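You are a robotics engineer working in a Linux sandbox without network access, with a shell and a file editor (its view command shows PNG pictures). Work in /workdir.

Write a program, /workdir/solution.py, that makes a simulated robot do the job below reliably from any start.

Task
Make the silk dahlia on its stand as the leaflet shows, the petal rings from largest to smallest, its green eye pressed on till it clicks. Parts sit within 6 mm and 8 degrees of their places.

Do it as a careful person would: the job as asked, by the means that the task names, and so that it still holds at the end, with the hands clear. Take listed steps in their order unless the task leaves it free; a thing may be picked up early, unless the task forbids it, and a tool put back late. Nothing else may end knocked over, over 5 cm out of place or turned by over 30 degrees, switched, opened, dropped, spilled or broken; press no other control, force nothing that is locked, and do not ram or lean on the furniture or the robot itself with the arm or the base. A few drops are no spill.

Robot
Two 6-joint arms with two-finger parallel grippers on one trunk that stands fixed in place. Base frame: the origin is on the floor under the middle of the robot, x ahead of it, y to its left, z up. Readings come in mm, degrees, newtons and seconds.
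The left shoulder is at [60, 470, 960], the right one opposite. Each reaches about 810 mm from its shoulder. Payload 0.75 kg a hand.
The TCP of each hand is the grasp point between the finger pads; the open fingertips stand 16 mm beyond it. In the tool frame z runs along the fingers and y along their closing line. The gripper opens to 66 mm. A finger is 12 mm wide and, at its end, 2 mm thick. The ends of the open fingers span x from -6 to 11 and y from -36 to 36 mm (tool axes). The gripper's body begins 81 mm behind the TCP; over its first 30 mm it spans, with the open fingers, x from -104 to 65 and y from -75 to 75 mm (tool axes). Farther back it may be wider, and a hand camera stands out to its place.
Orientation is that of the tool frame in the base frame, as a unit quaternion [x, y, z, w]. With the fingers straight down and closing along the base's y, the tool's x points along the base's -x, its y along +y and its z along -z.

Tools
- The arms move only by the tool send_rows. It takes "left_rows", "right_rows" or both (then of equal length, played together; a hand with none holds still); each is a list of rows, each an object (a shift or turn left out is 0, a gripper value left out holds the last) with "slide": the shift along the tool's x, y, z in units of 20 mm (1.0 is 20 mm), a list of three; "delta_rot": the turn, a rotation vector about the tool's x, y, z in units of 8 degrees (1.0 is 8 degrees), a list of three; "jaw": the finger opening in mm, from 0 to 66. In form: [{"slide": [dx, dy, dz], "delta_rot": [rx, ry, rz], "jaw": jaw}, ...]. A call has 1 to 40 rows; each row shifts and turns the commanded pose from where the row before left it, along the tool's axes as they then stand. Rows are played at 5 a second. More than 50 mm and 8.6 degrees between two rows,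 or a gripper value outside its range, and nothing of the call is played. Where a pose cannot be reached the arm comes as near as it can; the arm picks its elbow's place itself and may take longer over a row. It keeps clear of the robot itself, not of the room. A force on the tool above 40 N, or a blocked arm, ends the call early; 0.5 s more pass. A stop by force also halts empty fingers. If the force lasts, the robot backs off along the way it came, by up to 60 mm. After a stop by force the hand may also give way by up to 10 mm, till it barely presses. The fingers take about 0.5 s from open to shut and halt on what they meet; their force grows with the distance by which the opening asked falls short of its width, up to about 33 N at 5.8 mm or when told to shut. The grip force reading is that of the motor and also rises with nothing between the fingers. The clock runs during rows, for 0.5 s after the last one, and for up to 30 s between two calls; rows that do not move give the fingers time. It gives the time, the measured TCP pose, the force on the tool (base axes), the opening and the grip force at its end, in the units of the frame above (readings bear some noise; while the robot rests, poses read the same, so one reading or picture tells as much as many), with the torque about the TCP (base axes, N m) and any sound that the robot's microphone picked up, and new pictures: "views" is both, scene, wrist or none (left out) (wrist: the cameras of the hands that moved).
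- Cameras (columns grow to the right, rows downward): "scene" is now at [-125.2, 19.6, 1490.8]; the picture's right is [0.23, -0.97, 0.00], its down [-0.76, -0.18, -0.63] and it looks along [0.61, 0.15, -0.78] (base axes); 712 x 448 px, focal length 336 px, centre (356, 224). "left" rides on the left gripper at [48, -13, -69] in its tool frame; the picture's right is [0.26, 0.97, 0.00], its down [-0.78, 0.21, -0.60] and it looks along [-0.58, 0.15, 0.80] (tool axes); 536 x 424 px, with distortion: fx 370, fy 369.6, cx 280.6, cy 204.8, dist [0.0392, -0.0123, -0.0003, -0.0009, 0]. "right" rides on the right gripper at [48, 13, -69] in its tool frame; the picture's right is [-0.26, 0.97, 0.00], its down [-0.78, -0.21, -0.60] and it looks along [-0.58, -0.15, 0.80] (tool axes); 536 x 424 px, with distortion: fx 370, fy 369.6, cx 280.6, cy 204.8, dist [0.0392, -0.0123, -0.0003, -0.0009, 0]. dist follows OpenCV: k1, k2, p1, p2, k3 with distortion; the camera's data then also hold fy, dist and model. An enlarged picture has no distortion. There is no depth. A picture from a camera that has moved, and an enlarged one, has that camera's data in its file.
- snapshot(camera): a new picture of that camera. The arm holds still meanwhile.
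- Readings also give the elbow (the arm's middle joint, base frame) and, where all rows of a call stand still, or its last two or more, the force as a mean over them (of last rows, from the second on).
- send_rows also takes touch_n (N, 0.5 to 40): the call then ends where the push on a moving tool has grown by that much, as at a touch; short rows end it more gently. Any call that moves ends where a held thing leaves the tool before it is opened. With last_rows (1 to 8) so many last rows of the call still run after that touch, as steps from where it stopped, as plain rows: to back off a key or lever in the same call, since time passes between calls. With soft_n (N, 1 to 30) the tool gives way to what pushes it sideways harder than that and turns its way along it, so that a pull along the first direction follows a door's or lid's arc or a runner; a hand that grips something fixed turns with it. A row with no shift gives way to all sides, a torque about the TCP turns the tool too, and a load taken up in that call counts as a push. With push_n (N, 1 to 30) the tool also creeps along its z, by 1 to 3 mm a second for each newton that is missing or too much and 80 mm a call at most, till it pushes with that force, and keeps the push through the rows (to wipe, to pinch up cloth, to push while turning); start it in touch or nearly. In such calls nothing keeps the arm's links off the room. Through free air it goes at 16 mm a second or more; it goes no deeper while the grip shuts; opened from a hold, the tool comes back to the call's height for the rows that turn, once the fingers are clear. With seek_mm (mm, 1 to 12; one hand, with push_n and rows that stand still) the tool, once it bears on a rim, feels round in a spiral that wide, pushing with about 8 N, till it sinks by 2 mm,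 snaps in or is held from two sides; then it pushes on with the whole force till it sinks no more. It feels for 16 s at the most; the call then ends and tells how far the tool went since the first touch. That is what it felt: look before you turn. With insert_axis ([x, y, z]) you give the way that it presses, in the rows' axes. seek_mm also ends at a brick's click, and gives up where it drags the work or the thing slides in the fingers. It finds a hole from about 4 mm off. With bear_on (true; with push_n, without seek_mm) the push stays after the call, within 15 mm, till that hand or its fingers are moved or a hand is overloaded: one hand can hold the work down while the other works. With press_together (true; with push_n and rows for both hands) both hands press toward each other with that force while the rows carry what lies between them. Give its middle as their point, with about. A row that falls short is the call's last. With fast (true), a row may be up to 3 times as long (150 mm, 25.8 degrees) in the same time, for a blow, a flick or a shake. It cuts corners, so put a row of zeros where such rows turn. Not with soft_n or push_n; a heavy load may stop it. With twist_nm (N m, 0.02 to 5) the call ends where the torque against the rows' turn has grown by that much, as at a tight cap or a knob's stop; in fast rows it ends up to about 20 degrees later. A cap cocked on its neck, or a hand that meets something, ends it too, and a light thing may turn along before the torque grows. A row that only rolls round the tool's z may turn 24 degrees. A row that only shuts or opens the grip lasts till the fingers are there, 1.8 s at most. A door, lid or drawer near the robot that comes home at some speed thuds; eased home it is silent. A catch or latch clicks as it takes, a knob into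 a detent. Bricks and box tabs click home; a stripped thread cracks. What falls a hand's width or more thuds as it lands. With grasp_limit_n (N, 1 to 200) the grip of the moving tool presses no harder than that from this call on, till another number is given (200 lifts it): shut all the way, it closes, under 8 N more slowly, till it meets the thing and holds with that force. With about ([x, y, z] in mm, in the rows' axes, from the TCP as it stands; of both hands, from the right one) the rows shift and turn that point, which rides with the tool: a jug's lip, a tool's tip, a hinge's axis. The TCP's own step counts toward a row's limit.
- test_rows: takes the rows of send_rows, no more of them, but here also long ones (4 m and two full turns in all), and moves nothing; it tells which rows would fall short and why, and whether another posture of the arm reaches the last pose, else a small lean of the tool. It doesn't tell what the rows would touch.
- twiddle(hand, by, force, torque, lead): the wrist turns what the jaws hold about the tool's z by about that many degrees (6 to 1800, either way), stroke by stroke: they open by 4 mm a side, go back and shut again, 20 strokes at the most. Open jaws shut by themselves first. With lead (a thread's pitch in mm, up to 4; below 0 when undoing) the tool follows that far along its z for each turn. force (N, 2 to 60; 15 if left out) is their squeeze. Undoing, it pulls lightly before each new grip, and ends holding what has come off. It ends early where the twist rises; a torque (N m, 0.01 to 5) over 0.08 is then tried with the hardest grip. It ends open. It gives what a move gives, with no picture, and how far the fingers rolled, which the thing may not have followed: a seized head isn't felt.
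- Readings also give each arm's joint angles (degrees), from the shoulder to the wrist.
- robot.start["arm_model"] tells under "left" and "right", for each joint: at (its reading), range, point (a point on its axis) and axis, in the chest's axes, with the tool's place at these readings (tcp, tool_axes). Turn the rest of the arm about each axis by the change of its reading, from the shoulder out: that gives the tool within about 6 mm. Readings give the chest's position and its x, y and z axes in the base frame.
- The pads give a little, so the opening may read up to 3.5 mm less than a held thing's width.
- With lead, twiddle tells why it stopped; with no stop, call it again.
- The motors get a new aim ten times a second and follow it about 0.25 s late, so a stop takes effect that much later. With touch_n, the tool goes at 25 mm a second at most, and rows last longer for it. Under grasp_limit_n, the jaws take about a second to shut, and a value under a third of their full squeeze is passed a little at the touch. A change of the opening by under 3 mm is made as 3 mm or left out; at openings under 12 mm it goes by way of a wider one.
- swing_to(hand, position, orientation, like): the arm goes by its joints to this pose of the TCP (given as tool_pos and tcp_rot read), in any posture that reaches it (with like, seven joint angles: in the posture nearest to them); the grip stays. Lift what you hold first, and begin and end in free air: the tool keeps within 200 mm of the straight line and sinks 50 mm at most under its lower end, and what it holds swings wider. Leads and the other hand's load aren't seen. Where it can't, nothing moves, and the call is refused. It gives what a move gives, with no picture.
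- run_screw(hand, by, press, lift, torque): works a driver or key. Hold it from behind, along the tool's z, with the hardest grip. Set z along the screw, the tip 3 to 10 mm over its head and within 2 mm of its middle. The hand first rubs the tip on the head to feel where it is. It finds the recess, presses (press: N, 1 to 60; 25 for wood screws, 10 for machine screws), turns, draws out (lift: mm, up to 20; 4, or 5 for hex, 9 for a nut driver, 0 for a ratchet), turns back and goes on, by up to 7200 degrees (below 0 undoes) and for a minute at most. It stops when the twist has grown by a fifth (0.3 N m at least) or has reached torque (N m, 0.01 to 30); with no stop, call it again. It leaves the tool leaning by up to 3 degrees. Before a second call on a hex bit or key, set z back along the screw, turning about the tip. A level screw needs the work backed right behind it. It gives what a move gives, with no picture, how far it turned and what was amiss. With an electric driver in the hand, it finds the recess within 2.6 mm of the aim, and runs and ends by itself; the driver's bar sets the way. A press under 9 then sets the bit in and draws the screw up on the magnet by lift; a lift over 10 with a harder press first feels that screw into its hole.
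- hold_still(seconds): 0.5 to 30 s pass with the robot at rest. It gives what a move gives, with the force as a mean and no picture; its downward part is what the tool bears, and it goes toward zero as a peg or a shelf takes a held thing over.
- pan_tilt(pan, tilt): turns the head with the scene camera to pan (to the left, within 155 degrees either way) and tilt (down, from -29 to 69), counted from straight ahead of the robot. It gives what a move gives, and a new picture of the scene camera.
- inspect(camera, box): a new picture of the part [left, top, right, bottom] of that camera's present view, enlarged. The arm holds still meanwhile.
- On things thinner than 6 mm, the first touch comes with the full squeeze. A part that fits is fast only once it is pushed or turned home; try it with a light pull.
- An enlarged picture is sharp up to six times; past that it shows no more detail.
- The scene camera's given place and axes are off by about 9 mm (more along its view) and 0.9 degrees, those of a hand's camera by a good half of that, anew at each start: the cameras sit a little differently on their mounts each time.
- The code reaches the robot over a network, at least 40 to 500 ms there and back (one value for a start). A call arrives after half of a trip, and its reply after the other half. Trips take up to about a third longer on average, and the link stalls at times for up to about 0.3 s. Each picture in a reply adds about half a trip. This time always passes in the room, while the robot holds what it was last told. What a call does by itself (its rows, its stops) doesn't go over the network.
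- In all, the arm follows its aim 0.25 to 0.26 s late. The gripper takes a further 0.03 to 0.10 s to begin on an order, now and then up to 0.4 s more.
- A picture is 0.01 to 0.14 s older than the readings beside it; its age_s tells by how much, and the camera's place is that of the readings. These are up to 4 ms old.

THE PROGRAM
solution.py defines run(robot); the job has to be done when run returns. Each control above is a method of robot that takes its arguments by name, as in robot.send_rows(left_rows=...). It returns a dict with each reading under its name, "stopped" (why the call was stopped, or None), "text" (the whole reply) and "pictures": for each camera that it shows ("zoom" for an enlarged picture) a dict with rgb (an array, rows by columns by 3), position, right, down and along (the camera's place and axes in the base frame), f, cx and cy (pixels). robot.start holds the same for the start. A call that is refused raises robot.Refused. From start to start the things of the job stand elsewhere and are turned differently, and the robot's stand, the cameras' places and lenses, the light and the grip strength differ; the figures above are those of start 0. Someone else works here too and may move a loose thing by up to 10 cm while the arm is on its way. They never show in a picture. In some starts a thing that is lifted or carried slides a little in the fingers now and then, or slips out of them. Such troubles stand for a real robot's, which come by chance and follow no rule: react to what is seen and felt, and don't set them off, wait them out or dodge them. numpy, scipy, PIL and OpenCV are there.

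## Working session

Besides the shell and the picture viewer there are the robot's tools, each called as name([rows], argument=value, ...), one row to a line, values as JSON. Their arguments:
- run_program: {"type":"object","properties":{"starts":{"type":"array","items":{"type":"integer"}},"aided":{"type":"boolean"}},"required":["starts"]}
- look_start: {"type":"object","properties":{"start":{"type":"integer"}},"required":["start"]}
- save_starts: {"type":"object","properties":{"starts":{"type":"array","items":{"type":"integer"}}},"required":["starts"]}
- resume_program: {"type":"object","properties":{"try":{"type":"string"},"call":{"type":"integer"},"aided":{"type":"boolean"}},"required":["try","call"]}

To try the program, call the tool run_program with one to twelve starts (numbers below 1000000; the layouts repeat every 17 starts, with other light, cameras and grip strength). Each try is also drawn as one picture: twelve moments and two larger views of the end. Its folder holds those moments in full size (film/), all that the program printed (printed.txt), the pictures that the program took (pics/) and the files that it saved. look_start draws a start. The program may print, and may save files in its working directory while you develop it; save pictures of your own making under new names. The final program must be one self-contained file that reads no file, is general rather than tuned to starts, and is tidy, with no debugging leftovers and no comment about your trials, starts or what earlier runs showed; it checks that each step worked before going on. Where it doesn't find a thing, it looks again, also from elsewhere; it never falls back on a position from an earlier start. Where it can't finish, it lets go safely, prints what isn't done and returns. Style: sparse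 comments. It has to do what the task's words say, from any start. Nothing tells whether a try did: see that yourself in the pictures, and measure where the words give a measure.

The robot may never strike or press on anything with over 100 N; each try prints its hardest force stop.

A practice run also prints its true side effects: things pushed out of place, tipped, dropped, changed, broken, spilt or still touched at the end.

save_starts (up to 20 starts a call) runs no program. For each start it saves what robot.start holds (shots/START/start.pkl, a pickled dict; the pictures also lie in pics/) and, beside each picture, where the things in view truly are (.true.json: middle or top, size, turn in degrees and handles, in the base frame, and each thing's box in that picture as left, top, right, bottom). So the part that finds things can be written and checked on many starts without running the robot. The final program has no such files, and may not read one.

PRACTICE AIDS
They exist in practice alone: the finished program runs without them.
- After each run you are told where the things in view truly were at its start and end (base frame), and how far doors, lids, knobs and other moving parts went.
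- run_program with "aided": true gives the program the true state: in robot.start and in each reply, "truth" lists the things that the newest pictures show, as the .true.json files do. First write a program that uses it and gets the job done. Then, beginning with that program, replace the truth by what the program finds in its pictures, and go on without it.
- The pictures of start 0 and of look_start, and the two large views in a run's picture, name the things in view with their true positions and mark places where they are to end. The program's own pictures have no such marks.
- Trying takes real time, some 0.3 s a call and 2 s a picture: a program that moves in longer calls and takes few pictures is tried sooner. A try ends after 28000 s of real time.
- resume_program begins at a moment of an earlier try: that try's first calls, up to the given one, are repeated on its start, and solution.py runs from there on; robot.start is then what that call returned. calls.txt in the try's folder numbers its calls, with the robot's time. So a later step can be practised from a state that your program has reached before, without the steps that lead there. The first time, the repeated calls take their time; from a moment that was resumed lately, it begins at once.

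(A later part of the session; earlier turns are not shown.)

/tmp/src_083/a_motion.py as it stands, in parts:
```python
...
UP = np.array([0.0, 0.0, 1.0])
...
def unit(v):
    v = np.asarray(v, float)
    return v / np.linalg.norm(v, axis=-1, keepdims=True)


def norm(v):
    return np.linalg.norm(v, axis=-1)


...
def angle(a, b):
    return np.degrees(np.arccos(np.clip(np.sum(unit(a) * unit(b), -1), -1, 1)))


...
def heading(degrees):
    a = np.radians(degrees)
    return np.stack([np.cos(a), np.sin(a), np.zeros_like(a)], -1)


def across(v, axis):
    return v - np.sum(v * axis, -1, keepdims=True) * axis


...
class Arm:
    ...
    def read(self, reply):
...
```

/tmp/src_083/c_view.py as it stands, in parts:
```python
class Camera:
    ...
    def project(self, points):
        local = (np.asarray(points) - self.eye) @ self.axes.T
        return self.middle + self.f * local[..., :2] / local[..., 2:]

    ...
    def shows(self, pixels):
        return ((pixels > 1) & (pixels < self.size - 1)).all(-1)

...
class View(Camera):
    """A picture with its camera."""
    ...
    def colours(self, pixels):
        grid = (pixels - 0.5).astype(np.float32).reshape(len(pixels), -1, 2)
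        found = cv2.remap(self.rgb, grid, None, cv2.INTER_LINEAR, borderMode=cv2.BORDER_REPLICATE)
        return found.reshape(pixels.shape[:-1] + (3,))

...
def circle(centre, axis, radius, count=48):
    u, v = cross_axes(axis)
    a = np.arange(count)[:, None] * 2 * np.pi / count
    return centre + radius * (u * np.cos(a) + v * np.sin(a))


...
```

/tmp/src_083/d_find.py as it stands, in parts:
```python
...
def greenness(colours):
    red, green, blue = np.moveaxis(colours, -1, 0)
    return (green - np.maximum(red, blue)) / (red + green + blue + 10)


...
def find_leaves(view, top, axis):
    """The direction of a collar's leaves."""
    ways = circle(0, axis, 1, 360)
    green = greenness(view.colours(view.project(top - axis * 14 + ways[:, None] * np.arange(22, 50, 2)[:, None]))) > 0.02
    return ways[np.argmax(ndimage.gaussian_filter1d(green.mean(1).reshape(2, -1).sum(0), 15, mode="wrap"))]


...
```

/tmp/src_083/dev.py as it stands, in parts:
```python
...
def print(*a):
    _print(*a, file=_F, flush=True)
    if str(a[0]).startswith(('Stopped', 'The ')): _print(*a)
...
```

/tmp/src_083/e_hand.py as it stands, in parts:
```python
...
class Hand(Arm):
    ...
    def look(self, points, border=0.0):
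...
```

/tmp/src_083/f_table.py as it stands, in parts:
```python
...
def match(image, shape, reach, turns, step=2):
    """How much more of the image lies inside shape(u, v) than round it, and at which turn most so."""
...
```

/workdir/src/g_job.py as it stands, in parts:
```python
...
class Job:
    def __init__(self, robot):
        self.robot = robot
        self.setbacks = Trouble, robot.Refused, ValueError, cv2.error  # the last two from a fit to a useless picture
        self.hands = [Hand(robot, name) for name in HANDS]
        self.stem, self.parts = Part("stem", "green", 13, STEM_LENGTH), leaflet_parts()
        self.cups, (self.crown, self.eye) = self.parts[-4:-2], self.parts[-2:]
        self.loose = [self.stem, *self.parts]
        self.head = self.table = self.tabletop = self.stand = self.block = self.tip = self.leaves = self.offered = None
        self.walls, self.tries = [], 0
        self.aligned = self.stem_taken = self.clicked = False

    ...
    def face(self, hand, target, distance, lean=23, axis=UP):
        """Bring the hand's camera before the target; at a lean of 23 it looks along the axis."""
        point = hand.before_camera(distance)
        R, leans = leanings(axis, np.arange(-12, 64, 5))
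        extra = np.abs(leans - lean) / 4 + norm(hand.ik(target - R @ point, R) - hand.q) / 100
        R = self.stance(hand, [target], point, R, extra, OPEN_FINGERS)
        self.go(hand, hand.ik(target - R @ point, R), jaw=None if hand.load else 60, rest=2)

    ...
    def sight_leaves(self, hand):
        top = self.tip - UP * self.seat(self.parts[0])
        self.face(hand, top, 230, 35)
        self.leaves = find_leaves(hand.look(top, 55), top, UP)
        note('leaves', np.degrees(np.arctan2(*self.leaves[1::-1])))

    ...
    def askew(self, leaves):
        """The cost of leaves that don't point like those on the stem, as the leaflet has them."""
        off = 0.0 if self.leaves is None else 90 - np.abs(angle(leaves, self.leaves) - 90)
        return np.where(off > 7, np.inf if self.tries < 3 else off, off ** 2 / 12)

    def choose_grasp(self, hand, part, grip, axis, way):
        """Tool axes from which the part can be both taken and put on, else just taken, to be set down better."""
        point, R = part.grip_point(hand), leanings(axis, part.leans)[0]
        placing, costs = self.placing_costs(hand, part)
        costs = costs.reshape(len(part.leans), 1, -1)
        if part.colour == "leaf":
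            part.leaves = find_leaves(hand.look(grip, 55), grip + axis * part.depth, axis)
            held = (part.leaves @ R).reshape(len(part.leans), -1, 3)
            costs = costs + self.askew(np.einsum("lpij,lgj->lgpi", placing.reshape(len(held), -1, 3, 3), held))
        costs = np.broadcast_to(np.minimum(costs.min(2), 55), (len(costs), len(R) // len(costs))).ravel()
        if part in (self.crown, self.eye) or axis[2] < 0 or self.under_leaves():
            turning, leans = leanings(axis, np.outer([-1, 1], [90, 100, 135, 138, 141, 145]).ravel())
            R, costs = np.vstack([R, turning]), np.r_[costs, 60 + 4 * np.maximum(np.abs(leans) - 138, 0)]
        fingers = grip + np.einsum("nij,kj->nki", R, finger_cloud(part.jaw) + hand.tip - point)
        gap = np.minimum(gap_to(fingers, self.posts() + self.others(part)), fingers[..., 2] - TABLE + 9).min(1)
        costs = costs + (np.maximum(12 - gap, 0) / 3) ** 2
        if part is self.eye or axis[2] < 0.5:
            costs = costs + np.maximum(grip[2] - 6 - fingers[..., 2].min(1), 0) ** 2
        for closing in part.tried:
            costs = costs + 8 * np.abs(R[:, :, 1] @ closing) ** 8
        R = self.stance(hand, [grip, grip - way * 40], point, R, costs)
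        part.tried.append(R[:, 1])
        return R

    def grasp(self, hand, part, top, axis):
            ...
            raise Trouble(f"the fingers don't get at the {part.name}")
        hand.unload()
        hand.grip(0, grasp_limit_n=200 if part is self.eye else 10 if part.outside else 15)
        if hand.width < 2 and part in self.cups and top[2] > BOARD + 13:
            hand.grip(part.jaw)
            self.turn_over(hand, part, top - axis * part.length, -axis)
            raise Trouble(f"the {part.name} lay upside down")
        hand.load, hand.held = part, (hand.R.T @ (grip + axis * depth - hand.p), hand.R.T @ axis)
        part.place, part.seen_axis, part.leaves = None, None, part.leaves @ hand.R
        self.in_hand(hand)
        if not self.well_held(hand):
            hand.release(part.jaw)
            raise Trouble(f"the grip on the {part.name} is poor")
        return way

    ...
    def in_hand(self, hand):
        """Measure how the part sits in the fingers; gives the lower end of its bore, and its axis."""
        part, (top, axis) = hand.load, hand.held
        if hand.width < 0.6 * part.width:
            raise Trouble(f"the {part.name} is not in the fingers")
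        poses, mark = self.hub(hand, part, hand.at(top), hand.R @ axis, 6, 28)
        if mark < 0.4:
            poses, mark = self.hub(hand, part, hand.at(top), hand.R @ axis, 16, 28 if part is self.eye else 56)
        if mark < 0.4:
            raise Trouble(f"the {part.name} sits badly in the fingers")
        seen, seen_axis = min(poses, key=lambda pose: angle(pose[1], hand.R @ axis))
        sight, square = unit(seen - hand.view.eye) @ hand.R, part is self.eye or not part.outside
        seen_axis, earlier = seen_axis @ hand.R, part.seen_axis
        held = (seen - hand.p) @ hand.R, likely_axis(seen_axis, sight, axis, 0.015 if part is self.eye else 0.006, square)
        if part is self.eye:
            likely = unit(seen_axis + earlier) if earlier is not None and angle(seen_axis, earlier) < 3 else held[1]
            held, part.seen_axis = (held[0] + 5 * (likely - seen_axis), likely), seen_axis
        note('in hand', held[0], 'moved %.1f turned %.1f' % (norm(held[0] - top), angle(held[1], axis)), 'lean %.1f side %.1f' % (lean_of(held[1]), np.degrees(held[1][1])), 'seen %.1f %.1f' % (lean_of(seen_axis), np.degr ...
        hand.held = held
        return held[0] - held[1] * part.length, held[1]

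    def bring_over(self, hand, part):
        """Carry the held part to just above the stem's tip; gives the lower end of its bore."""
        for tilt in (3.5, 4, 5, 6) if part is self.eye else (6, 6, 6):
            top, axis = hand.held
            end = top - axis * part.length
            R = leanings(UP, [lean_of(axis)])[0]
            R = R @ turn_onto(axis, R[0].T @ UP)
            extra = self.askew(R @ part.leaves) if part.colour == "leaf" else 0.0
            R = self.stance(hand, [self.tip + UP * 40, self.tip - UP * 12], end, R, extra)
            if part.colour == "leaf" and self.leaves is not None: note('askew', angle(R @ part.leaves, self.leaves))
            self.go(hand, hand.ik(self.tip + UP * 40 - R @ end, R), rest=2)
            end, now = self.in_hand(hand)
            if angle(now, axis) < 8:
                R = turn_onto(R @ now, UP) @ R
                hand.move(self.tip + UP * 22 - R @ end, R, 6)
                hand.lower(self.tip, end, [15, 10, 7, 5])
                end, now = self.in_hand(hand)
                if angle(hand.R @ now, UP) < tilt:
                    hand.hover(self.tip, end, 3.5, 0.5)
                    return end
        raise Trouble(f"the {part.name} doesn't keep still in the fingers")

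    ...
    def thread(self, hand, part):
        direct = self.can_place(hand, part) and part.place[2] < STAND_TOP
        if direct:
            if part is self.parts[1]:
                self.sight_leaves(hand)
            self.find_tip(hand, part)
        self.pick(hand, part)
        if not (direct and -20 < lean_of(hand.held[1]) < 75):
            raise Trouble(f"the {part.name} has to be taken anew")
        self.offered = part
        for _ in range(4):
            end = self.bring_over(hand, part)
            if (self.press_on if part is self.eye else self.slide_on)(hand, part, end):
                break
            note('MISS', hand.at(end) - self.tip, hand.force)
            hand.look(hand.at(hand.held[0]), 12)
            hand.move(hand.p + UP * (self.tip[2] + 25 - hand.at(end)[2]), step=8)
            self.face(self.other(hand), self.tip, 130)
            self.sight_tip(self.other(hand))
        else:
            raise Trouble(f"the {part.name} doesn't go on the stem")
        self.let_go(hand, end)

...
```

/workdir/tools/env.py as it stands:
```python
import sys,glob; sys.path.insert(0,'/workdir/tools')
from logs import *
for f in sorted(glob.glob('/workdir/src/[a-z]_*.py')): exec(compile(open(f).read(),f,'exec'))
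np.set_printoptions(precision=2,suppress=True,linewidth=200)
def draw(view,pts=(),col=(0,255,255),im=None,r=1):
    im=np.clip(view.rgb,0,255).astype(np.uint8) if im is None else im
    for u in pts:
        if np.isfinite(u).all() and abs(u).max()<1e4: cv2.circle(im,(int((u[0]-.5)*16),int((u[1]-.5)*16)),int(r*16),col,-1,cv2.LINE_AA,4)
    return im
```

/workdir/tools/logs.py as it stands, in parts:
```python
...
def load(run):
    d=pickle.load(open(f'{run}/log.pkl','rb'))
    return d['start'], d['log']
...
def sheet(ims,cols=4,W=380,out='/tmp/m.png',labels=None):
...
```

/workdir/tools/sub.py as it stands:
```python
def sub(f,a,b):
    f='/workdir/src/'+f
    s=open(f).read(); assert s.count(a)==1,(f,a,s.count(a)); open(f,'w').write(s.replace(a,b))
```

View /tmp/m.png

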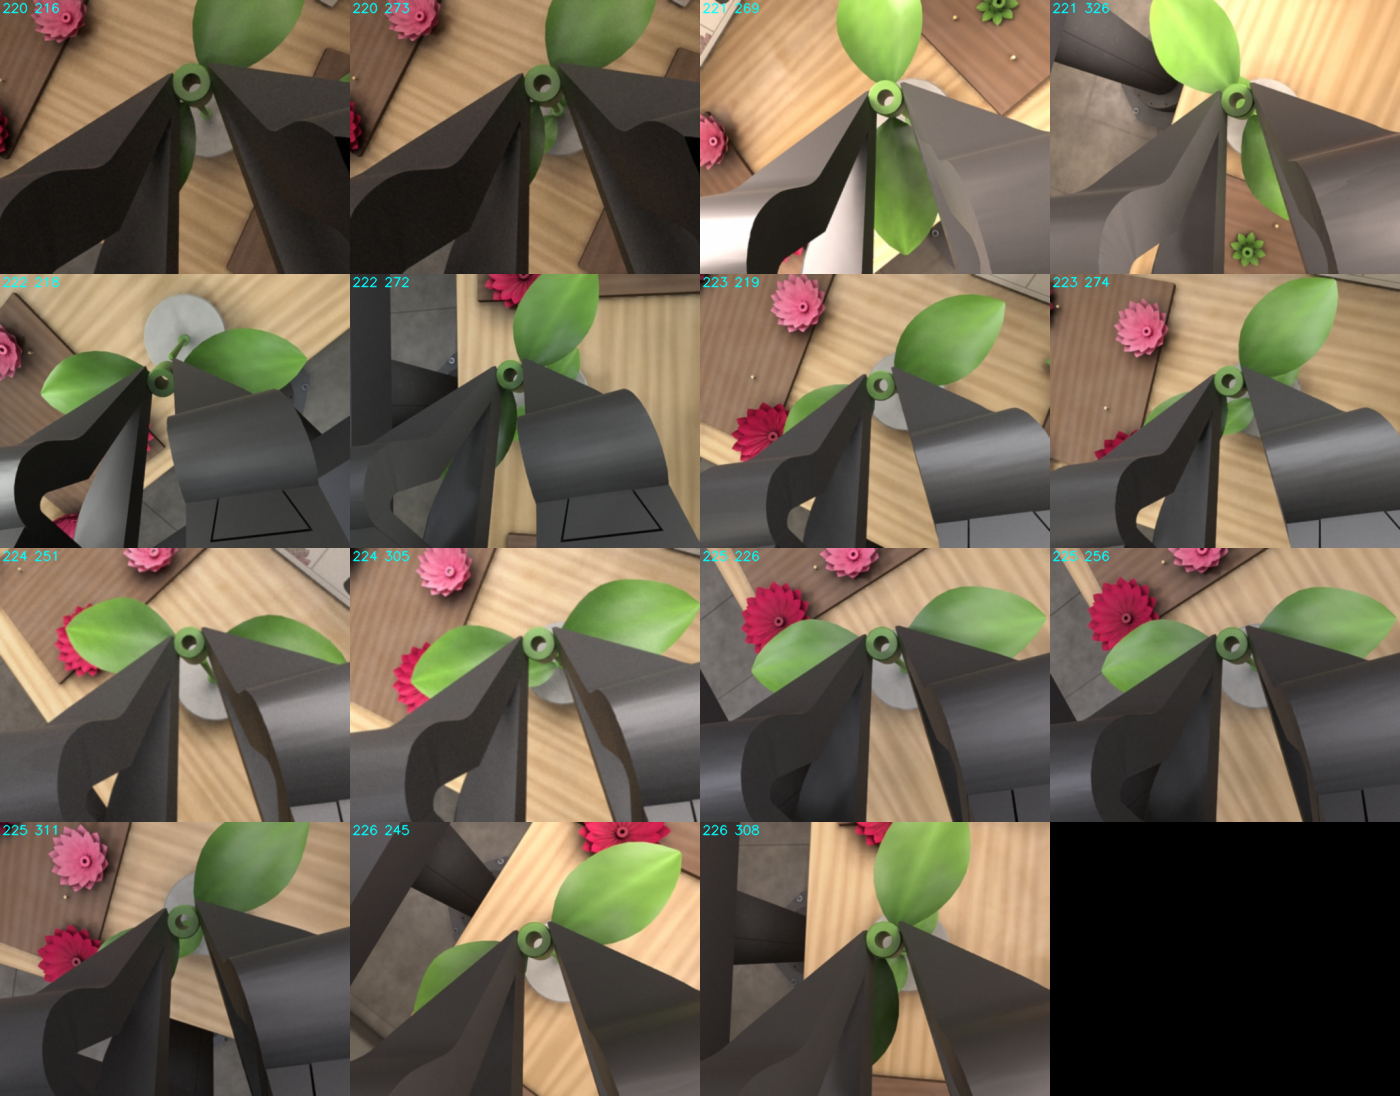

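```bash
cd /workdir && cat > /tmp/leaf2.py <<'EOF'
exec(open('/workdir/tools/env.py').read())
from scipy.optimize import minimize
D=pickle.load(open('/tmp/leaf.pkl','rb'))
for d in D:
    v=View.__new__(View); v.__dict__=d['view']; d['view']=v
    g=np.float32(greenness(v.rgb)>0.02); d['g']=cv2.GaussianBlur(g,(0,0),2.0)
    way=unit(across(heading(d['t']['yaw']),d['axis'])); d['way']=way
t=np.linspace(0.03,0.97,30)
def outline(x,grow):
    r0,r1,W,a,b,d0,d1,d2=x
    w=W*np.sin(np.pi*t**a)**b; r=r0+(r1-r0)*t
    n=unit(np.c_[-np.gradient(w),np.gradient(r)])*grow
    P=np.c_[r+n[:,0],w+n[:,1],d0+d1*t+d2*w/W]
    return np.vstack([P*[i,j,1] for i in (1,-1) for j in (1,-1)])
def score(d,x,way):
    F=np.array([way,np.cross(d['axis'],way),-d['axis']]); out=[]
    for grow in (-1,1):
        px=d['view'].project(d['top']+outline(x,grow)@F)
        out.append(ndimage.map_coordinates(d['g'],(px-0.5).T[::-1],order=1,mode='nearest')*d['view'].shows(px))
    return np.maximum(out[0]-out[1],0).mean()
S=[d for d in D if angle(d['axis'],UP)<3]
f=lambda x:-np.mean([score(d,x,d['way']) for d in S])
best=None
for x in ([6,62,15,0.9,0.8,16,-4,0],[6,62,15,0.9,0.8,14,0,0],[6,62,15,0.9,0.8,16,-8,0]):
    r=minimize(f,x,method='Powell',options=dict(xtol=1e-2,ftol=1e-3,maxfev=900)); print(r.x,r.fun)
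    if best is None or r.fun<best.fun: best=r
x=best.x
ims=[]
for d in S[::6][:12]:
    F=np.array([d['way'],np.cross(d['axis'],d['way']),-d['axis']])
    ims.append(draw(d['view'],d['view'].project(d['top']+outline(x,0)@F),col=(255,0,255),r=1.5))
sheet(ims,4,350)
EOF
python3 /tmp/leaf2.py
```

```text
[nan nan nan nan nan nan nan nan] nan
[nan nan nan nan nan nan nan nan] nan
[nan nan nan nan nan nan nan nan] nan/tmp/leaf2.py:11: RuntimeWarning: invalid value encountered in power
  w=W*np.sin(np.pi*t**a)**b; r=r0+(r1-r0)*t
```

```bash
cd /workdir && sed -i "s/method='Powell',options=dict(xtol=1e-2,ftol=1e-3,maxfev=900)/method='Nelder-Mead',options=dict(maxfev=700,initial_simplex=np.vstack([x,x+np.diag([2,2,1.5,.1,.1,3,4,2])]))/" /tmp/leaf2.py && python3 /tmp/leaf2.py
```

```text
[ 7.62 60.99 16.62  0.87  0.68 14.35 -4.6  -5.94] -0.5108938813209534
[ 7.55 60.21 16.69  0.9   0.65 11.35 -3.18 -3.28] -0.5104867219924927
[ 7.88 59.79 16.64  0.89  0.63 12.99 -4.45 -4.47] -0.5121755599975586
```

```bash
cd /workdir && cat > /tmp/leaf3.py <<'EOF'
exec(open('/workdir/tools/env.py').read())
D=pickle.load(open('/tmp/leaf.pkl','rb'))
for d in D:
    v=View.__new__(View); v.__dict__=d['view']; d['view']=v
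def new(view, top, axis, depth, gap):
    ways, along = circle(0, axis, 1, 360)[:, None], np.linspace(0.05, 0.95, 24)[:, None]
    share = np.sin(np.pi * along ** 0.88) ** 0.66
    half = 16.6*share
    ribs, sides = top - axis * depth(along,share) + ways * (7.6 + 53 * along), np.cross(axis, ways)
    edges = 0
    for side in (sides, -sides):
        inner, outer = (greenness(view.colours(view.project(ribs + side * (half + grow)))) > 0.02 for grow in (-gap, gap))
        edges = edges + (inner & ~outer).sum(1)
    s=ndimage.gaussian_filter1d(edges.reshape(2, -1).sum(0).astype(float), 1.5, mode="wrap")
    return ways[np.argmax(s),0], s.max()
for name,depth in (('7',lambda a,s:7),('8',lambda a,s:8),('full',lambda a,s:13-4.4*a-4.5*s)):
  for gap in (1.5,2.5,4):
    E={'held':[],'loose':[]};M=[]
    for d in D:
        w,m=new(d['view'],d['top'],d['axis'],depth,gap); M.append(m)
        E[d['kind']].append((np.degrees(np.arctan2(w[1],w[0]))-d['t']['yaw']+90)%180-90)
    print(name,gap,*[f"{k} rms {np.sqrt(np.mean(np.square(e))):.1f} max {np.abs(e).max():.1f}" for k,e in E.items()],'min score',min(M))
EOF
python3 /tmp/leaf3.py
```

```text
7 1.5 held rms 0.5 max 1.0 loose rms 1.6 max 6.0 min score 31.446398364730626
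7 2.5 held rms 0.9 max 2.0 loose rms 1.5 max 6.0 min score 36.59402672159082
7 4 held rms 2.4 max 5.0 loose rms 0.9 max 2.0 min score 37.8005001132114
8 1.5 held rms 0.5 max 1.0 loose rms 1.8 max 7.0 min score 31.38954725337799
8 2.5 held rms 0.7 max 2.0 loose rms 1.5 max 6.0 min score 35.977355079792815
8 4 held rms 2.2 max 4.7 loose rms 0.8 max 2.0 min score 37.70991950657417
full 1.5 held rms 0.6 max 1.1 loose rms 1.6 max 6.0 min score 31.277384522078567
full 2.5 held rms 0.9 max 2.0 loose rms 1.5 max 6.0 min score 35.97921144474391
full 4 held rms 2.4 max 4.7 loose rms 0.9 max 2.0 min score 38.64390384708692
```

```bash
cd /workdir && cat > /tmp/leaf3.py <<'EOF'
exec(open('/workdir/tools/env.py').read())
D=pickle.load(open('/tmp/leaf.pkl','rb'))
for d in D:
    v=View.__new__(View); v.__dict__=d['view']; d['view']=v
def new(view, top, axis, gaps, sm):
    ways, along = circle(0, axis, 1, 360)[:, None], np.linspace(0.05, 0.95, 24)[:, None]
    half = 16.6*np.sin(np.pi * along ** 0.88) ** 0.66
    ribs, sides = top - axis * 8 + ways * (7.6 + 53 * along), np.cross(axis, ways)
    edges = 0
    for side,gap in itertools.product((sides, -sides),gaps):
        inner, outer = (greenness(view.colours(view.project(ribs + side * (half + grow)))) > 0.02 for grow in (-gap, gap))
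        edges = edges + (inner & ~outer).sum(1)
    s=ndimage.gaussian_filter1d(edges.reshape(2, -1).sum(0).astype(float), sm, mode="wrap")
    return ways[np.argmax(s),0], s.max()
rng=np.random.default_rng(0)
for gaps in ((2,),(1.5,4),(2,4),(1,2,3,4),(2,4,6)):
  for sm in (1.5,3,5):
    E={'held':[],'loose':[]};M=[]
    for d in D:
        w,m=new(d['view'],d['top'],d['axis'],gaps,sm); M.append(m)
        E[d['kind']].append((np.degrees(np.arctan2(w[1],w[0]))-d['t']['yaw']+90)%180-90)
    print(gaps,sm,*[f"{k} rms {np.sqrt(np.mean(np.square(e))):.1f} max {np.abs(e).max():.1f}" for k,e in E.items()],'min score',min(M))
EOF
python3 /tmp/leaf3.py
```

```text
(2,) 1.5 held rms 0.5 max 1.0 loose rms 1.5 max 6.0 min score 35.04070247000072
(2,) 3 held rms 0.5 max 1.0 loose rms 1.6 max 7.0 min score 27.880129466780865
(2,) 5 held rms 0.5 max 1.1 loose rms 1.3 max 5.0 min score 20.530618630494747
(1.5, 4) 1.5 held rms 0.5 max 1.0 loose rms 1.5 max 6.0 min score 69.26516345167786
(1.5, 4) 3 held rms 0.5 max 1.0 loose rms 1.3 max 5.0 min score 59.53448235896418
(1.5, 4) 5 held rms 0.7 max 1.7 loose rms 0.8 max 2.0 min score 48.64104070349867
(2, 4) 1.5 held rms 0.7 max 2.0 loose rms 1.5 max 6.0 min score 71.4643015625072
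(2, 4) 3 held rms 0.6 max 1.7 loose rms 1.3 max 5.0 min score 64.4966495178262
(2, 4) 5 held rms 0.7 max 2.0 loose rms 0.8 max 2.0 min score 53.131279106911165
(1, 2, 3, 4) 1.5 held rms 0.5 max 1.0 loose rms 1.5 max 6.0 min score 134.62217348333166
(1, 2, 3, 4) 3 held rms 0.5 max 1.0 loose rms 1.5 max 6.0 min score 114.83250025025964
(1, 2, 3, 4) 5 held rms 0.7 max 1.7 loose rms 0.9 max 3.0 min score 91.75340990048137
(2, 4, 6) 1.5 held rms 0.8 max 2.0 loose rms 0.9 max 3.0 min score 107.50789331277751
(2, 4, 6) 3 held rms 0.8 max 2.0 loose rms 0.8 max 2.0 min score 100.67012661365604
(2, 4, 6) 5 held rms 1.1 max 2.0 loose rms 0.7 max 1.0 min score 88.35676757418426
```

```bash
cd /workdir && cat > /tmp/e.py <<'EOF'
import sys; sys.path.insert(0,'/workdir/tools')
from sub import sub
sub('d_find.py','''    """The direction of a collar's leaves."""
    ways = circle(0, axis, 1, 360)
    green = greenness(view.colours(view.project(top - axis * 14 + ways[:, None] * np.arange(22, 50, 2)[:, None]))) > 0.02
    return ways[np.argmax(ndimage.gaussian_filter1d(green.mean(1).reshape(2, -1).sum(0), 15, mode="wrap"))]
''','''    """The direction of a collar's leaves, from as much of their outline as shows."""
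    ways, along = circle(0, axis, 1, 360), np.linspace(0.05, 0.95, 24)[:, None]
    ribs, sides = top - axis * 8 + ways[:, None] * (7.6 + 53 * along), np.cross(axis, ways)[:, None]
    half, edges = 16.6 * np.sin(np.pi * along ** 0.88) ** 0.66, 0.0
    for side, gap in itertools.product((sides, -sides), (1.5, 4)):
        inner, outer = (greenness(view.colours(view.project(ribs + side * (half + by)))) > 0.02 for by in (-gap, gap))
        edges = edges + np.sum(inner & ~outer, 1)
    return ways[np.argmax(ndimage.gaussian_filter1d(edges.reshape(2, -1).sum(0), 5, mode="wrap"))]
''')
sub('g_job.py','''        self.cups, (self.crown, self.eye) = self.parts[-4:-2], self.parts[-2:]
''','''        self.upper_collar, self.cups, (self.crown, self.eye) = self.parts[1], self.parts[-4:-2], self.parts[-2:]
''')
sub('g_job.py','''        if part.colour == "leaf":
            part.leaves = find_leaves(hand.look(grip, 55), grip + axis * part.depth, axis)
            held = (part.leaves @ R).reshape(len(part.leans), -1, 3)
''','''        if part is self.upper_collar:
            leaves = find_leaves(hand.look(grip, 60), grip + axis * part.depth, axis)
            held = (leaves @ R).reshape(len(part.leans), -1, 3)
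''')
sub('g_job.py','''        part.place, part.seen_axis, part.leaves = None, None, part.leaves @ hand.R
''','''        part.place = part.seen_axis = None
''')
sub('g_job.py','''        hand.held = held
        return held[0]''','''        if part is self.upper_collar:
            part.leaves = find_leaves(hand.look(seen, 60), seen, hand.R @ held[1]) @ hand.R
        hand.held = held
        return held[0]''')
sub('g_job.py','''            top, axis = hand.held
            end = top - axis * part.length
''','''            (top, axis), leaves = hand.held, part.leaves
            end = top - axis * part.length
''')
sub('g_job.py','''for tilt in (3.5, 4, 5, 6) if part is self.eye else (6, 6, 6):''','''for tilt in (3.5, 4, 5, 6) if part is self.eye else (6, 6, 6, 6):''')
sub('g_job.py','''self.askew(R @ part.leaves) if part.colour == "leaf" else 0.0''','''self.askew(R @ leaves) if part is self.upper_collar else 0.0''')
sub('g_job.py','''            if angle(now, axis) < 8:
''','''            if angle(now, axis) < 8 and abs(np.cross(leaves, part.leaves) @ now) < 0.045:
''')
sub('g_job.py','''            if part is self.parts[1]:
''','''            if part is self.upper_collar:
''')
sub('g_job.py','''        self.leaves = find_leaves(hand.look(top, 55), top, UP)
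''','''        self.leaves = find_leaves(hand.look(top, 60), top, UP)
''')
sub('g_job.py','''        self.face(hand, top, 230, 35)
        self.leaves''','''        self.face(hand, top, 230, 35)
        self.leaves''')
EOF
python3 /tmp/e.py && cat > tools/stale.py <<'EOF'


_put = Job.put_on
def put_on(self, part):
    if part in self.parts[:2]:
        _put(self, part)
Job.put_on = put_on
_al = Job.align
def align(self):
    if self.tries == 0:
        self.stand = self.stand + heading(np.random.default_rng().uniform(0, 360)) * 25
    _al(self)
Job.align = align
EOF
./build.sh tools/stale.py && grep -n "leaves" src/g_job.py | cut -c1-170
```

```text
17:        self.place, self.seen_axis, self.leaves = None, None, np.zeros(3)
49:        self.head = self.table = self.tabletop = self.stand = self.block = self.tip = self.leaves = self.offered = None
65:            if self.under_leaves():
66:                return posts + [(*(self.tip + self.leaves * out)[:2], 13, self.tip[2] - KNOB + 10) for out in (-46, -22, 22, 46)]
71:    def under_leaves(self):
72:        """Whether a part has fallen onto the stand, below the leaves on the stem."""
164:            side = across(part.place - self.tip, UP) if self.under_leaves() else axis
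166:            if self.under_leaves() and axis[2] < 0.9:
427:        """Two poses (top, axis) of a part that one picture leaves open, and a mark up to 1."""
487:    def sight_leaves(self, hand):
490:        self.leaves = find_leaves(hand.look(top, 60), top, UP)
491:        note('leaves', np.degrees(np.arctan2(*self.leaves[1::-1])))
500:    def askew(self, leaves):
501:        """The cost of leaves that don't point like those on the stem, as the leaflet has them."""
502:        off = 0.0 if self.leaves is None else 90 - np.abs(angle(leaves, self.leaves) - 90)
511:            leaves = find_leaves(hand.look(grip, 60), grip + axis * part.depth, axis)
512:            held = (leaves @ R).reshape(len(part.leans), -1, 3)
515:        if part in (self.crown, self.eye) or axis[2] < 0 or self.under_leaves():
567:        R, under = self.choose_grasp(hand, part, grip, axis, -UP), self.under_leaves()
585:        """Bring the held part out from under the leaves, as far and as straight as the arm can."""
625:        under, way = self.under_leaves(), self.grasp(hand, part, top, axis)
650:            part.leaves = find_leaves(hand.look(seen, 60), seen, hand.R @ held[1]) @ hand.R
657:            (top, axis), leaves = hand.held, part.leaves
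661:            extra = self.askew(R @ leaves) if part is self.upper_collar else 0.0
663:            if part.colour == "leaf" and self.leaves is not None: note('askew', angle(R @ part.leaves, self.leaves))
666:            if angle(now, axis) < 8 and abs(np.cross(leaves, part.leaves) @ now) < 0.045:
758:                self.sight_leaves(hand)
```

run_program(starts=[219,179,180,184,225,226,222,165], aided=true)

```text
start 219: the program ran to its end; ended at 636 s after 379 calls; force stops 0; side effects: none; picture: runs/085_start219/film.png
truly, at the start (base frame, mm): flower stand middle [380.0, 71.0, 760.0], turned 163.0 degrees; dahlia stem middle [562.0, -280.0, 837.0], turned -89.0 degrees; dahlia leaf collar middle [522.0, -162.0, 757.0], turned -89.0 degrees; dahlia leaf collar middle [589.0, -162.0, 757.0], turned -89.0 degrees; dahlia calyx middle [438.0, -98.0, 754.0], turned 44.0 degrees; petal ring middle [510.0, 406.0, 754.0], turned -5.0 degrees; petal ring middle [347.0, 308.0, 758.0], turned -96.0 degrees; petal ring middle [307.0, 464.0, 760.0], turned 43.0 degrees; petal ring middle [517.0, 267.0, 758.0], turned -109.0 degrees; petal ring middle [355.0, -89.0, 762.0], turned 89.0 degrees; petal ring middle [384.0, -311.0, 760.0], turned 25.0 degrees; stamen crown middle [487.0, -279.0, 755.0], turned 152.0 degrees; flower eye middle [388.0, -243.0, 755.0], turned -38.0 degrees; dahlia trimmings board middle [474.0, -203.0, 757.0], turned -89.0 degrees; dahlia parts board middle [443.0, 397.0, 747.0], turned -90.0 degrees
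truly, at the end (base frame, mm): flower stand middle [380.0, 71.0, 760.0], turned 163.0 degrees; dahlia stem middle [380.0, 69.0, 835.0], turned -27.0 degrees; dahlia leaf collar middle [380.0, 69.0, 811.0], turned 34.0 degrees; dahlia leaf collar middle [380.0, 69.0, 829.0], turned 38.0 degrees; dahlia calyx middle [438.0, -98.0, 754.0], turned 44.0 degrees; petal ring middle [510.0, 406.0, 754.0], turned -5.0 degrees; petal ring middle [347.0, 308.0, 758.0], turned -96.0 degrees; petal ring middle [307.0, 464.0, 760.0], turned 43.0 degrees; petal ring middle [517.0, 267.0, 758.0], turned -109.0 degrees; petal ring middle [399.0, -125.0, 762.0], turned 87.0 degrees; petal ring middle [383.0, -311.0, 760.0], turned 25.0 degrees; stamen crown middle [486.0, -279.0, 755.0], turned 152.0 degrees; flower eye middle [387.0, -244.0, 755.0], turned -38.0 degrees; dahlia parts board middle [443.0, 397.0, 747.0], turned -90.0 degrees

start 179: the program ran to its end; ended at 556 s after 358 calls; force stops 0; side effects: none; picture: runs/085_start179/film.png
truly, at the start (base frame, mm): flower stand middle [457.0, -10.0, 760.0], turned 129.0 degrees; dahlia stem middle [558.0, -321.0, 837.0], turned -91.0 degrees; dahlia leaf collar middle [521.0, -202.0, 757.0], turned -91.0 degrees; dahlia leaf collar middle [588.0, -203.0, 757.0], turned -91.0 degrees; dahlia calyx middle [453.0, -161.0, 754.0], turned -91.0 degrees; petal ring middle [547.0, 394.0, 754.0], turned -87.0 degrees; petal ring middle [397.0, 243.0, 758.0], turned -65.0 degrees; petal ring middle [367.0, 434.0, 760.0], turned -52.0 degrees; petal ring middle [580.0, 260.0, 761.0], turned 171.0 degrees; petal ring middle [336.0, -147.0, 762.0], turned 101.0 degrees; petal ring middle [608.0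, -351.0, 760.0], turned -51.0 degrees; stamen crown middle [394.0, -346.0, 755.0], turned -153.0 degrees; flower eye middle [361.0, -231.0, 755.0], turned 22.0 degrees; dahlia trimmings board middle [472.0, -241.0, 757.0], turned -91.0 degrees; dahlia parts board middle [468.0, 334.0, 747.0], turned -87.0 degrees
truly, at the end (base frame, mm): flower stand middle [457.0, -10.0, 760.0], turned 129.0 degrees; dahlia stem middle [456.0, -9.0, 835.0], turned 106.0 degrees; dahlia leaf collar middle [456.0, -9.0, 811.0], turned -96.0 degrees; dahlia leaf collar middle [455.0, -9.0, 829.0], turned -93.0 degrees; dahlia calyx middle [453.0, -161.0, 754.0], turned -91.0 degrees; petal ring middle [547.0, 394.0, 754.0], turned -87.0 degrees; petal ring middle [397.0, 243.0, 758.0], turned -65.0 degrees; petal ring middle [367.0, 434.0, 760.0], turned -52.0 degrees; petal ring middle [580.0, 260.0, 761.0], turned 171.0 degrees; petal ring middle [336.0, -147.0, 762.0], turned 101.0 degrees; petal ring middle [608.0, -351.0, 760.0], turned -51.0 degrees; stamen crown middle [394.0, -346.0, 755.0], turned -153.0 degrees; dahlia parts board middle [468.0, 334.0, 747.0], turned -87.0 degrees

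start 180: the program ran to its end; ended at 605 s after 382 calls; force stops 0; side effects: none; picture: runs/085_start180/film.png
truly, at the start (base frame, mm): flower stand middle [467.0, 85.0, 760.0], turned 151.0 degrees; dahlia stem middle [555.0, -283.0, 837.0], turned -96.0 degrees; dahlia leaf collar middle [529.0, -161.0, 757.0], turned -96.0 degrees; dahlia leaf collar middle [595.0, -168.0, 757.0], turned -96.0 degrees; dahlia calyx middle [323.0, -116.0, 750.0], turned 93.0 degrees; petal ring middle [558.0, 495.0, 754.0], turned -89.0 degrees; petal ring middle [348.0, 314.0, 758.0], turned 106.0 degrees; petal ring middle [340.0, 507.0, 760.0], turned -24.0 degrees; petal ring middle [481.0, 334.0, 761.0], turned 122.0 degrees; petal ring middle [333.0, -201.0, 762.0], turned 72.0 degrees; petal ring middle [393.0, -319.0, 754.0], turned -158.0 degrees; stamen crown middle [459.0, -306.0, 755.0], turned 175.0 degrees; flower eye middle [589.0, -255.0, 755.0], turned 40.0 degrees; dahlia trimmings board middle [477.0, -196.0, 757.0], turned -96.0 degrees
truly, at the end (base frame, mm): flower stand middle [467.0, 85.0, 760.0], turned 151.0 degrees; dahlia stem middle [465.0, 85.0, 835.0], turned -174.0 degrees; dahlia leaf collar middle [466.0, 85.0, 829.0], turned -55.0 degrees; dahlia leaf collar middle [465.0, 85.0, 811.0], turned -56.0 degrees; dahlia calyx middle [322.0, -117.0, 749.0], turned 93.0 degrees; petal ring middle [558.0, 495.0, 754.0], turned -89.0 degrees; petal ring middle [348.0, 314.0, 758.0], turned 106.0 degrees; petal ring middle [340.0, 507.0, 760.0], turned -24.0 degrees; petal ring middle [424.0, 409.0, 761.0], turned 123.0 degrees; petal ring middle [332.0, -202.0, 762.0], turned 72.0 degrees; petal ring middle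 [393.0, -319.0, 754.0], turned -159.0 degrees; stamen crown middle [458.0, -306.0, 755.0], turned 175.0 degrees; dahlia parts board middle [434.0, 401.0, 747.0], turned -87.0 degrees

start 184: the program ran to its end; ended at 568 s after 330 calls; force stops 0; side effects: none; picture: runs/085_start184/film.png
truly, at the start (base frame, mm): flower stand middle [392.0, 73.0, 760.0], turned 16.0 degrees; dahlia stem middle [552.0, -258.0, 837.0], turned -90.0 degrees; dahlia leaf collar middle [327.0, -309.0, 749.0], turned -4.0 degrees; dahlia leaf collar middle [593.0, -151.0, 757.0], turned 114.0 degrees; dahlia calyx middle [497.0, -93.0, 754.0], turned -120.0 degrees; petal ring middle [599.0, 510.0, 754.0], turned -91.0 degrees; petal ring middle [384.0, 259.0, 754.0], turned -108.0 degrees; petal ring middle [335.0, 464.0, 760.0], turned -133.0 degrees; petal ring middle [581.0, 309.0, 761.0], turned 169.0 degrees; petal ring middle [303.0, -124.0, 756.0], turned 54.0 degrees; petal ring middle [360.0, -225.0, 760.0], turned -90.0 degrees; stamen crown middle [459.0, -305.0, 752.0], turned -174.0 degrees; flower eye middle [600.0, -277.0, 755.0], turned 94.0 degrees; dahlia trimmings board middle [465.0, -180.0, 757.0], turned -90.0 degrees
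truly, at the end (base frame, mm): flower stand middle [392.0, 73.0, 760.0], turned 16.0 degrees; dahlia stem middle [391.0, 73.0, 835.0], turned 92.0 degrees; dahlia leaf collar middle [391.0, 73.0, 829.0], turned 120.0 degrees; dahlia leaf collar middle [391.0, 73.0, 811.0], turned 122.0 degrees; dahlia calyx middle [497.0, -93.0, 754.0], turned -120.0 degrees; petal ring middle [599.0, 510.0, 754.0], turned -91.0 degrees; petal ring middle [384.0, 259.0, 754.0], turned -108.0 degrees; petal ring middle [335.0, 464.0, 760.0], turned -133.0 degrees; petal ring middle [581.0, 309.0, 761.0], turned 169.0 degrees; petal ring middle [303.0, -124.0, 756.0], turned 54.0 degrees; petal ring middle [360.0, -225.0, 760.0], turned -90.0 degrees; stamen crown middle [459.0, -305.0, 752.0], turned -174.0 degrees; dahlia parts board middle [474.0, 396.0, 747.0], turned -86.0 degrees

start 225: the program ran to its end; ended at 641 s after 341 calls; force stops 0; side effects: none; picture: runs/085_start225/film.png
truly, at the start (base frame, mm): flower stand middle [424.0, 56.0, 760.0], turned -79.0 degrees; dahlia stem middle [552.0, -358.0, 837.0], turned -90.0 degrees; dahlia leaf collar middle [331.0, -198.0, 757.0], turned -51.0 degrees; dahlia leaf collar middle [629.0, -363.0, 750.0], turned 121.0 degrees; dahlia calyx middle [499.0, -215.0, 754.0], turned -71.0 degrees; petal ring middle [497.0, 380.0, 754.0], turned -93.0 degrees; petal ring middle [308.0, 212.0, 758.0], turned 86.0 degrees; petal ring middle [322.0, 419.0, 760.0], turned -175.0 degrees; petal ring middle [446.0, 226.0, 761.0], turned 35.0 degrees; petal ring middle [592.0, -167.0, 762.0], turned -107.0 degrees; petal ring middle [377.0, -298.0, 760.0], turned -77.0 degrees; stamen crown middle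 [534.0, -398.0, 755.0], turned -158.0 degrees; flower eye middle [480.0, -369.0, 755.0], turned 17.0 degrees; dahlia trimmings board middle [465.0, -280.0, 757.0], turned -90.0 degrees; dahlia parts board middle [446.0, 306.0, 747.0], turned -93.0 degrees
truly, at the end (base frame, mm): flower stand middle [385.0, -24.0, 760.0], turned -79.0 degrees; dahlia stem middle [384.0, -26.0, 835.0], turned -33.0 degrees; dahlia leaf collar middle [384.0, -26.0, 811.0], turned 65.0 degrees; dahlia leaf collar middle [384.0, -26.0, 829.0], turned -115.0 degrees; dahlia calyx middle [499.0, -215.0, 754.0], turned -71.0 degrees; petal ring middle [497.0, 380.0, 754.0], turned -93.0 degrees; petal ring middle [308.0, 212.0, 758.0], turned 86.0 degrees; petal ring middle [322.0, 419.0, 760.0], turned -175.0 degrees; petal ring middle [446.0, 226.0, 761.0], turned 35.0 degrees; petal ring middle [592.0, -167.0, 762.0], turned -107.0 degrees; petal ring middle [377.0, -298.0, 760.0], turned -77.0 degrees; stamen crown middle [534.0, -398.0, 755.0], turned -158.0 degrees; flower eye middle [480.0, -369.0, 755.0], turned 17.0 degrees; dahlia parts board middle [446.0, 306.0, 747.0], turned -93.0 degrees

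start 226: the program ran to its end; ended at 564 s after 332 calls; force stops 0; side effects: none; picture: runs/085_start226/film.png
truly, at the start (base frame, mm): flower stand middle [405.0, -38.0, 760.0], turned -141.0 degrees; dahlia stem middle [558.0, -400.0, 837.0], turned -89.0 degrees; dahlia leaf collar middle [516.0, -283.0, 757.0], turned -89.0 degrees; dahlia leaf collar middle [583.0, -281.0, 757.0], turned -89.0 degrees; dahlia calyx middle [447.0, -244.0, 754.0], turned -89.0 degrees; petal ring middle [580.0, 367.0, 754.0], turned 178.0 degrees; petal ring middle [378.0, 138.0, 758.0], turned 118.0 degrees; petal ring middle [408.0, 365.0, 760.0], turned 174.0 degrees; petal ring middle [559.0, 180.0, 761.0], turned -61.0 degrees; petal ring middle [305.0, -257.0, 756.0], turned 18.0 degrees; petal ring middle [366.0, -424.0, 760.0], turned -12.0 degrees; stamen crown middle [465.0, -462.0, 747.0], turned -39.0 degrees; flower eye middle [514.0, -370.0, 755.0], turned 52.0 degrees; dahlia trimmings board middle [469.0, -324.0, 757.0], turned -89.0 degrees; dahlia parts board middle [448.0, 256.0, 747.0], turned -88.0 degrees
truly, at the end (base frame, mm): flower stand middle [405.0, -38.0, 760.0], turned -141.0 degrees; dahlia stem middle [403.0, -38.0, 835.0], turned -32.0 degrees; dahlia leaf collar middle [403.0, -38.0, 811.0], turned -109.0 degrees; dahlia leaf collar middle [403.0, -38.0, 829.0], turned 73.0 degrees; dahlia calyx middle [447.0, -244.0, 754.0], turned -89.0 degrees; petal ring middle [580.0, 367.0, 754.0], turned 178.0 degrees; petal ring middle [378.0, 138.0, 758.0], turned 118.0 degrees; petal ring middle [408.0, 365.0, 760.0], turned 174.0 degrees; petal ring middle [559.0, 180.0, 761.0], turned -61.0 degrees;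 petal ring middle [305.0, -257.0, 756.0], turned 18.0 degrees; petal ring middle [366.0, -424.0, 760.0], turned -12.0 degrees; stamen crown middle [465.0, -462.0, 747.0], turned -39.0 degrees; flower eye middle [514.0, -370.0, 755.0], turned 52.0 degrees; dahlia trimmings board middle [469.0, -324.0, 757.0], turned -89.0 degrees; dahlia parts board middle [448.0, 256.0, 747.0], turned -88.0 degrees

start 222: the program ran to its end; ended at 687 s after 329 calls; force stops 0; side effects: none; picture: runs/085_start222/film.png
truly, at the start (base frame, mm): flower stand middle [397.0, -22.0, 760.0], turned 150.0 degrees; dahlia stem middle [570.0, -413.0, 837.0], turned -90.0 degrees; dahlia leaf collar middle [532.0, -295.0, 757.0], turned -90.0 degrees; dahlia leaf collar middle [599.0, -295.0, 757.0], turned -90.0 degrees; dahlia calyx middle [464.0, -254.0, 754.0], turned -90.0 degrees; petal ring middle [564.0, 324.0, 754.0], turned -108.0 degrees; petal ring middle [366.0, 146.0, 758.0], turned -164.0 degrees; petal ring middle [299.0, 351.0, 757.0], turned -160.0 degrees; petal ring middle [561.0, 175.0, 761.0], turned -135.0 degrees; petal ring middle [349.0, -265.0, 762.0], turned 27.0 degrees; petal ring middle [418.0, -447.0, 760.0], turned 105.0 degrees; stamen crown middle [523.0, -434.0, 755.0], turned 156.0 degrees; flower eye middle [593.0, -478.0, 747.0], turned -56.0 degrees; dahlia parts board middle [452.0, 232.0, 747.0], turned -93.0 degrees; dahlia trimmings board middle [483.0, -334.0, 757.0], turned -90.0 degrees; dahlia leaflet middle [753.0, -85.0, 873.0], turned -89.0 degrees
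truly, at the end (base frame, mm): flower stand middle [397.0, -22.0, 760.0], turned 150.0 degrees; dahlia stem middle [396.0, -23.0, 835.0], turned -60.0 degrees; dahlia leaf collar middle [396.0, -23.0, 811.0], turned -127.0 degrees; dahlia leaf collar middle [396.0, -23.0, 829.0], turned 53.0 degrees; dahlia calyx middle [464.0, -254.0, 754.0], turned -90.0 degrees; petal ring middle [564.0, 324.0, 754.0], turned -108.0 degrees; petal ring middle [366.0, 146.0, 758.0], turned -164.0 degrees; petal ring middle [299.0, 351.0, 757.0], turned -160.0 degrees; petal ring middle [561.0, 175.0, 761.0], turned -135.0 degrees; petal ring middle [349.0, -265.0, 762.0], turned 27.0 degrees; petal ring middle [418.0, -447.0, 760.0], turned 105.0 degrees; stamen crown middle [523.0, -434.0, 755.0], turned 156.0 degrees; flower eye middle [593.0, -478.0, 747.0], turned -56.0 degrees; dahlia trimmings board middle [483.0, -334.0, 757.0], turned -90.0 degrees

start 165: the program ran to its end; ended at 578 s after 353 calls; force stops 0; side effects: none; picture: runs/085_start165/film.png
truly, at the start (base frame, mm): flower stand middle [487.0, 68.0, 760.0], turned -36.0 degrees; dahlia stem middle [552.0, -358.0, 837.0], turned -90.0 degrees; dahlia leaf collar middle [488.0, -148.0, 751.0], turned 107.0 degrees; dahlia leaf collar middle [578.0, -180.0, 757.0], turned 85.0 degrees; dahlia calyx middle [711.0, -326.0, 746.0], turned 99.0 degrees; petal ring middle [584.0, 381.0, 754.0], turned -26.0 degrees; petal ring middle [334.0, 172.0, 758.0], turned -12.0 degrees; petal ring middle [384.0, 416.0, 759.0], turned -46.0 degrees; petal ring middle [550.0, 214.0, 761.0], turned -90.0 degrees; petal ring middle [393.0, -197.0, 762.0], turned 75.0 degrees; petal ring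 middle [387.0, -375.0, 760.0], turned -161.0 degrees; stamen crown middle [558.0, -399.0, 755.0], turned 32.0 degrees; flower eye middle [502.0, -339.0, 755.0], turned -42.0 degrees; dahlia trimmings board middle [465.0, -280.0, 757.0], turned -90.0 degrees; dahlia parts board middle [465.0, 290.0, 747.0], turned -90.0 degrees
truly, at the end (base frame, mm): flower stand middle [487.0, 68.0, 760.0], turned -36.0 degrees; dahlia stem middle [486.0, 67.0, 835.0], turned 32.0 degrees; dahlia leaf collar middle [486.0, 67.0, 811.0], turned 87.0 degrees; dahlia leaf collar middle [487.0, 67.0, 829.0], turned 90.0 degrees; dahlia calyx middle [711.0, -326.0, 746.0], turned 99.0 degrees; petal ring middle [584.0, 381.0, 754.0], turned -26.0 degrees; petal ring middle [334.0, 172.0, 758.0], turned -12.0 degrees; petal ring middle [384.0, 416.0, 759.0], turned -46.0 degrees; petal ring middle [550.0, 214.0, 761.0], turned -90.0 degrees; petal ring middle [393.0, -197.0, 762.0], turned 75.0 degrees; petal ring middle [387.0, -375.0, 760.0], turned -161.0 degrees; stamen crown middle [558.0, -399.0, 755.0], turned 32.0 degrees; flower eye middle [502.0, -339.0, 755.0], turned -42.0 degrees; dahlia parts board middle [465.0, 290.0, 747.0], turned -90.0 degrees; dahlia trimmings board middle [465.0, -280.0, 757.0], turned -90.0 degrees
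```

```bash
cd /workdir; grep -h -E "stand again|TROUBLE|NOTE" runs/085_*/notes.txt | cut -c1-120; cat > /tmp/mv.py <<'EOF'
import sys,glob,re; sys.path.insert(0,'/workdir/tools')
from logs import *
for run in sorted(glob.glob('runs/0[5-8]*')):
    try: txt=open(run+'/notes.txt').read()
    except: continue
    if 'stand' not in ''.join(l for l in txt.splitlines() if 'TROUBLE' in l or 'NOTE' in l): continue
    try: s,L=load(run)
    except: continue
    last=None
    for e in L:
        t=[x for x in e['r'].get('truth') or [] if x['name']=='flower stand']
        if t:
            c=np.array(t[0]['centre'])
            if last is not None and np.linalg.norm(c-last[1])>8:
                step=[l for l in txt.splitlines() if l.startswith('==') or (re.match(r'\s+\[(\d+)\]',l) and int(re.match(r'\s+\[(\d+)\]',l)[1])>=e['n'])]
                k=next((i for i,l in enumerate(step) if not l.startswith('==')),len(step))
                print(run,last[0],e['n'],e['call'],np.round(c-last[1]),step[k-1])
            last=e['n'],c
EOF
python3 /tmp/mv.py
```

```text
  [115] stand again [-13.93  20.76   0.  ]
  [115] TROUBLE the stand has moved
  [153] stand again [ 0.01 -0.    0.  ]
  [111] stand again [25.   -0.99  0.  ]
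  [111] TROUBLE the stand has moved
  [145] stand again [ 0.03 -0.01  0.  ]
  [28] TROUBLE the 82 mm ring did not serve to calibrate the left arm
  [150] stand again [-24.99  -1.19   0.  ]
  [150] TROUBLE the stand has moved
  [188] stand again [ 0.02 -0.04  0.  ]
  [111] stand again [ 5.96 24.28  0.  ]
  [111] TROUBLE the stand has moved
  [145] stand again [-0.01  0.02  0.  ]
  [69] TROUBLE the 62 mm ring did not serve to calibrate the right arm
  [147] stand again [-23.06  -9.58   0.  ]
  [147] TROUBLE the stand has moved
  [185] stand again [ 0.02 -0.01  0.  ]
  [98] TROUBLE the stand's hole is not where it was expected
  [136] stand again [ 0.01 -0.01  0.  ]
  [104] TROUBLE the stand's hole is not where it was expected
  [142] stand again [ 0.   -0.01  0.  ]
  [111] stand again [-9.2  23.05  0.  ]
  [111] TROUBLE the stand has moved
  [145] stand again [0.01 0.03 0.  ]
runs/050_start113 96 97 send_rows [-89.  27.   0.] == align []
runs/065_start170 100 101 send_rows [-37.  65.   0.] == align []
runs/069_start178 97 98 send_rows [-91.  27.   0.] == align []
runs/074_start189 92 93 send_rows [ 60. -46.   0.] == align []
runs/080_start216 95 96 send_rows [-36. -70.   0.] == align []
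runs/084_start219 95 96 send_rows [-20.  46.   0.] == align []
runs/085_start225 95 96 send_rows [-37. -75.   0.] == align []
```

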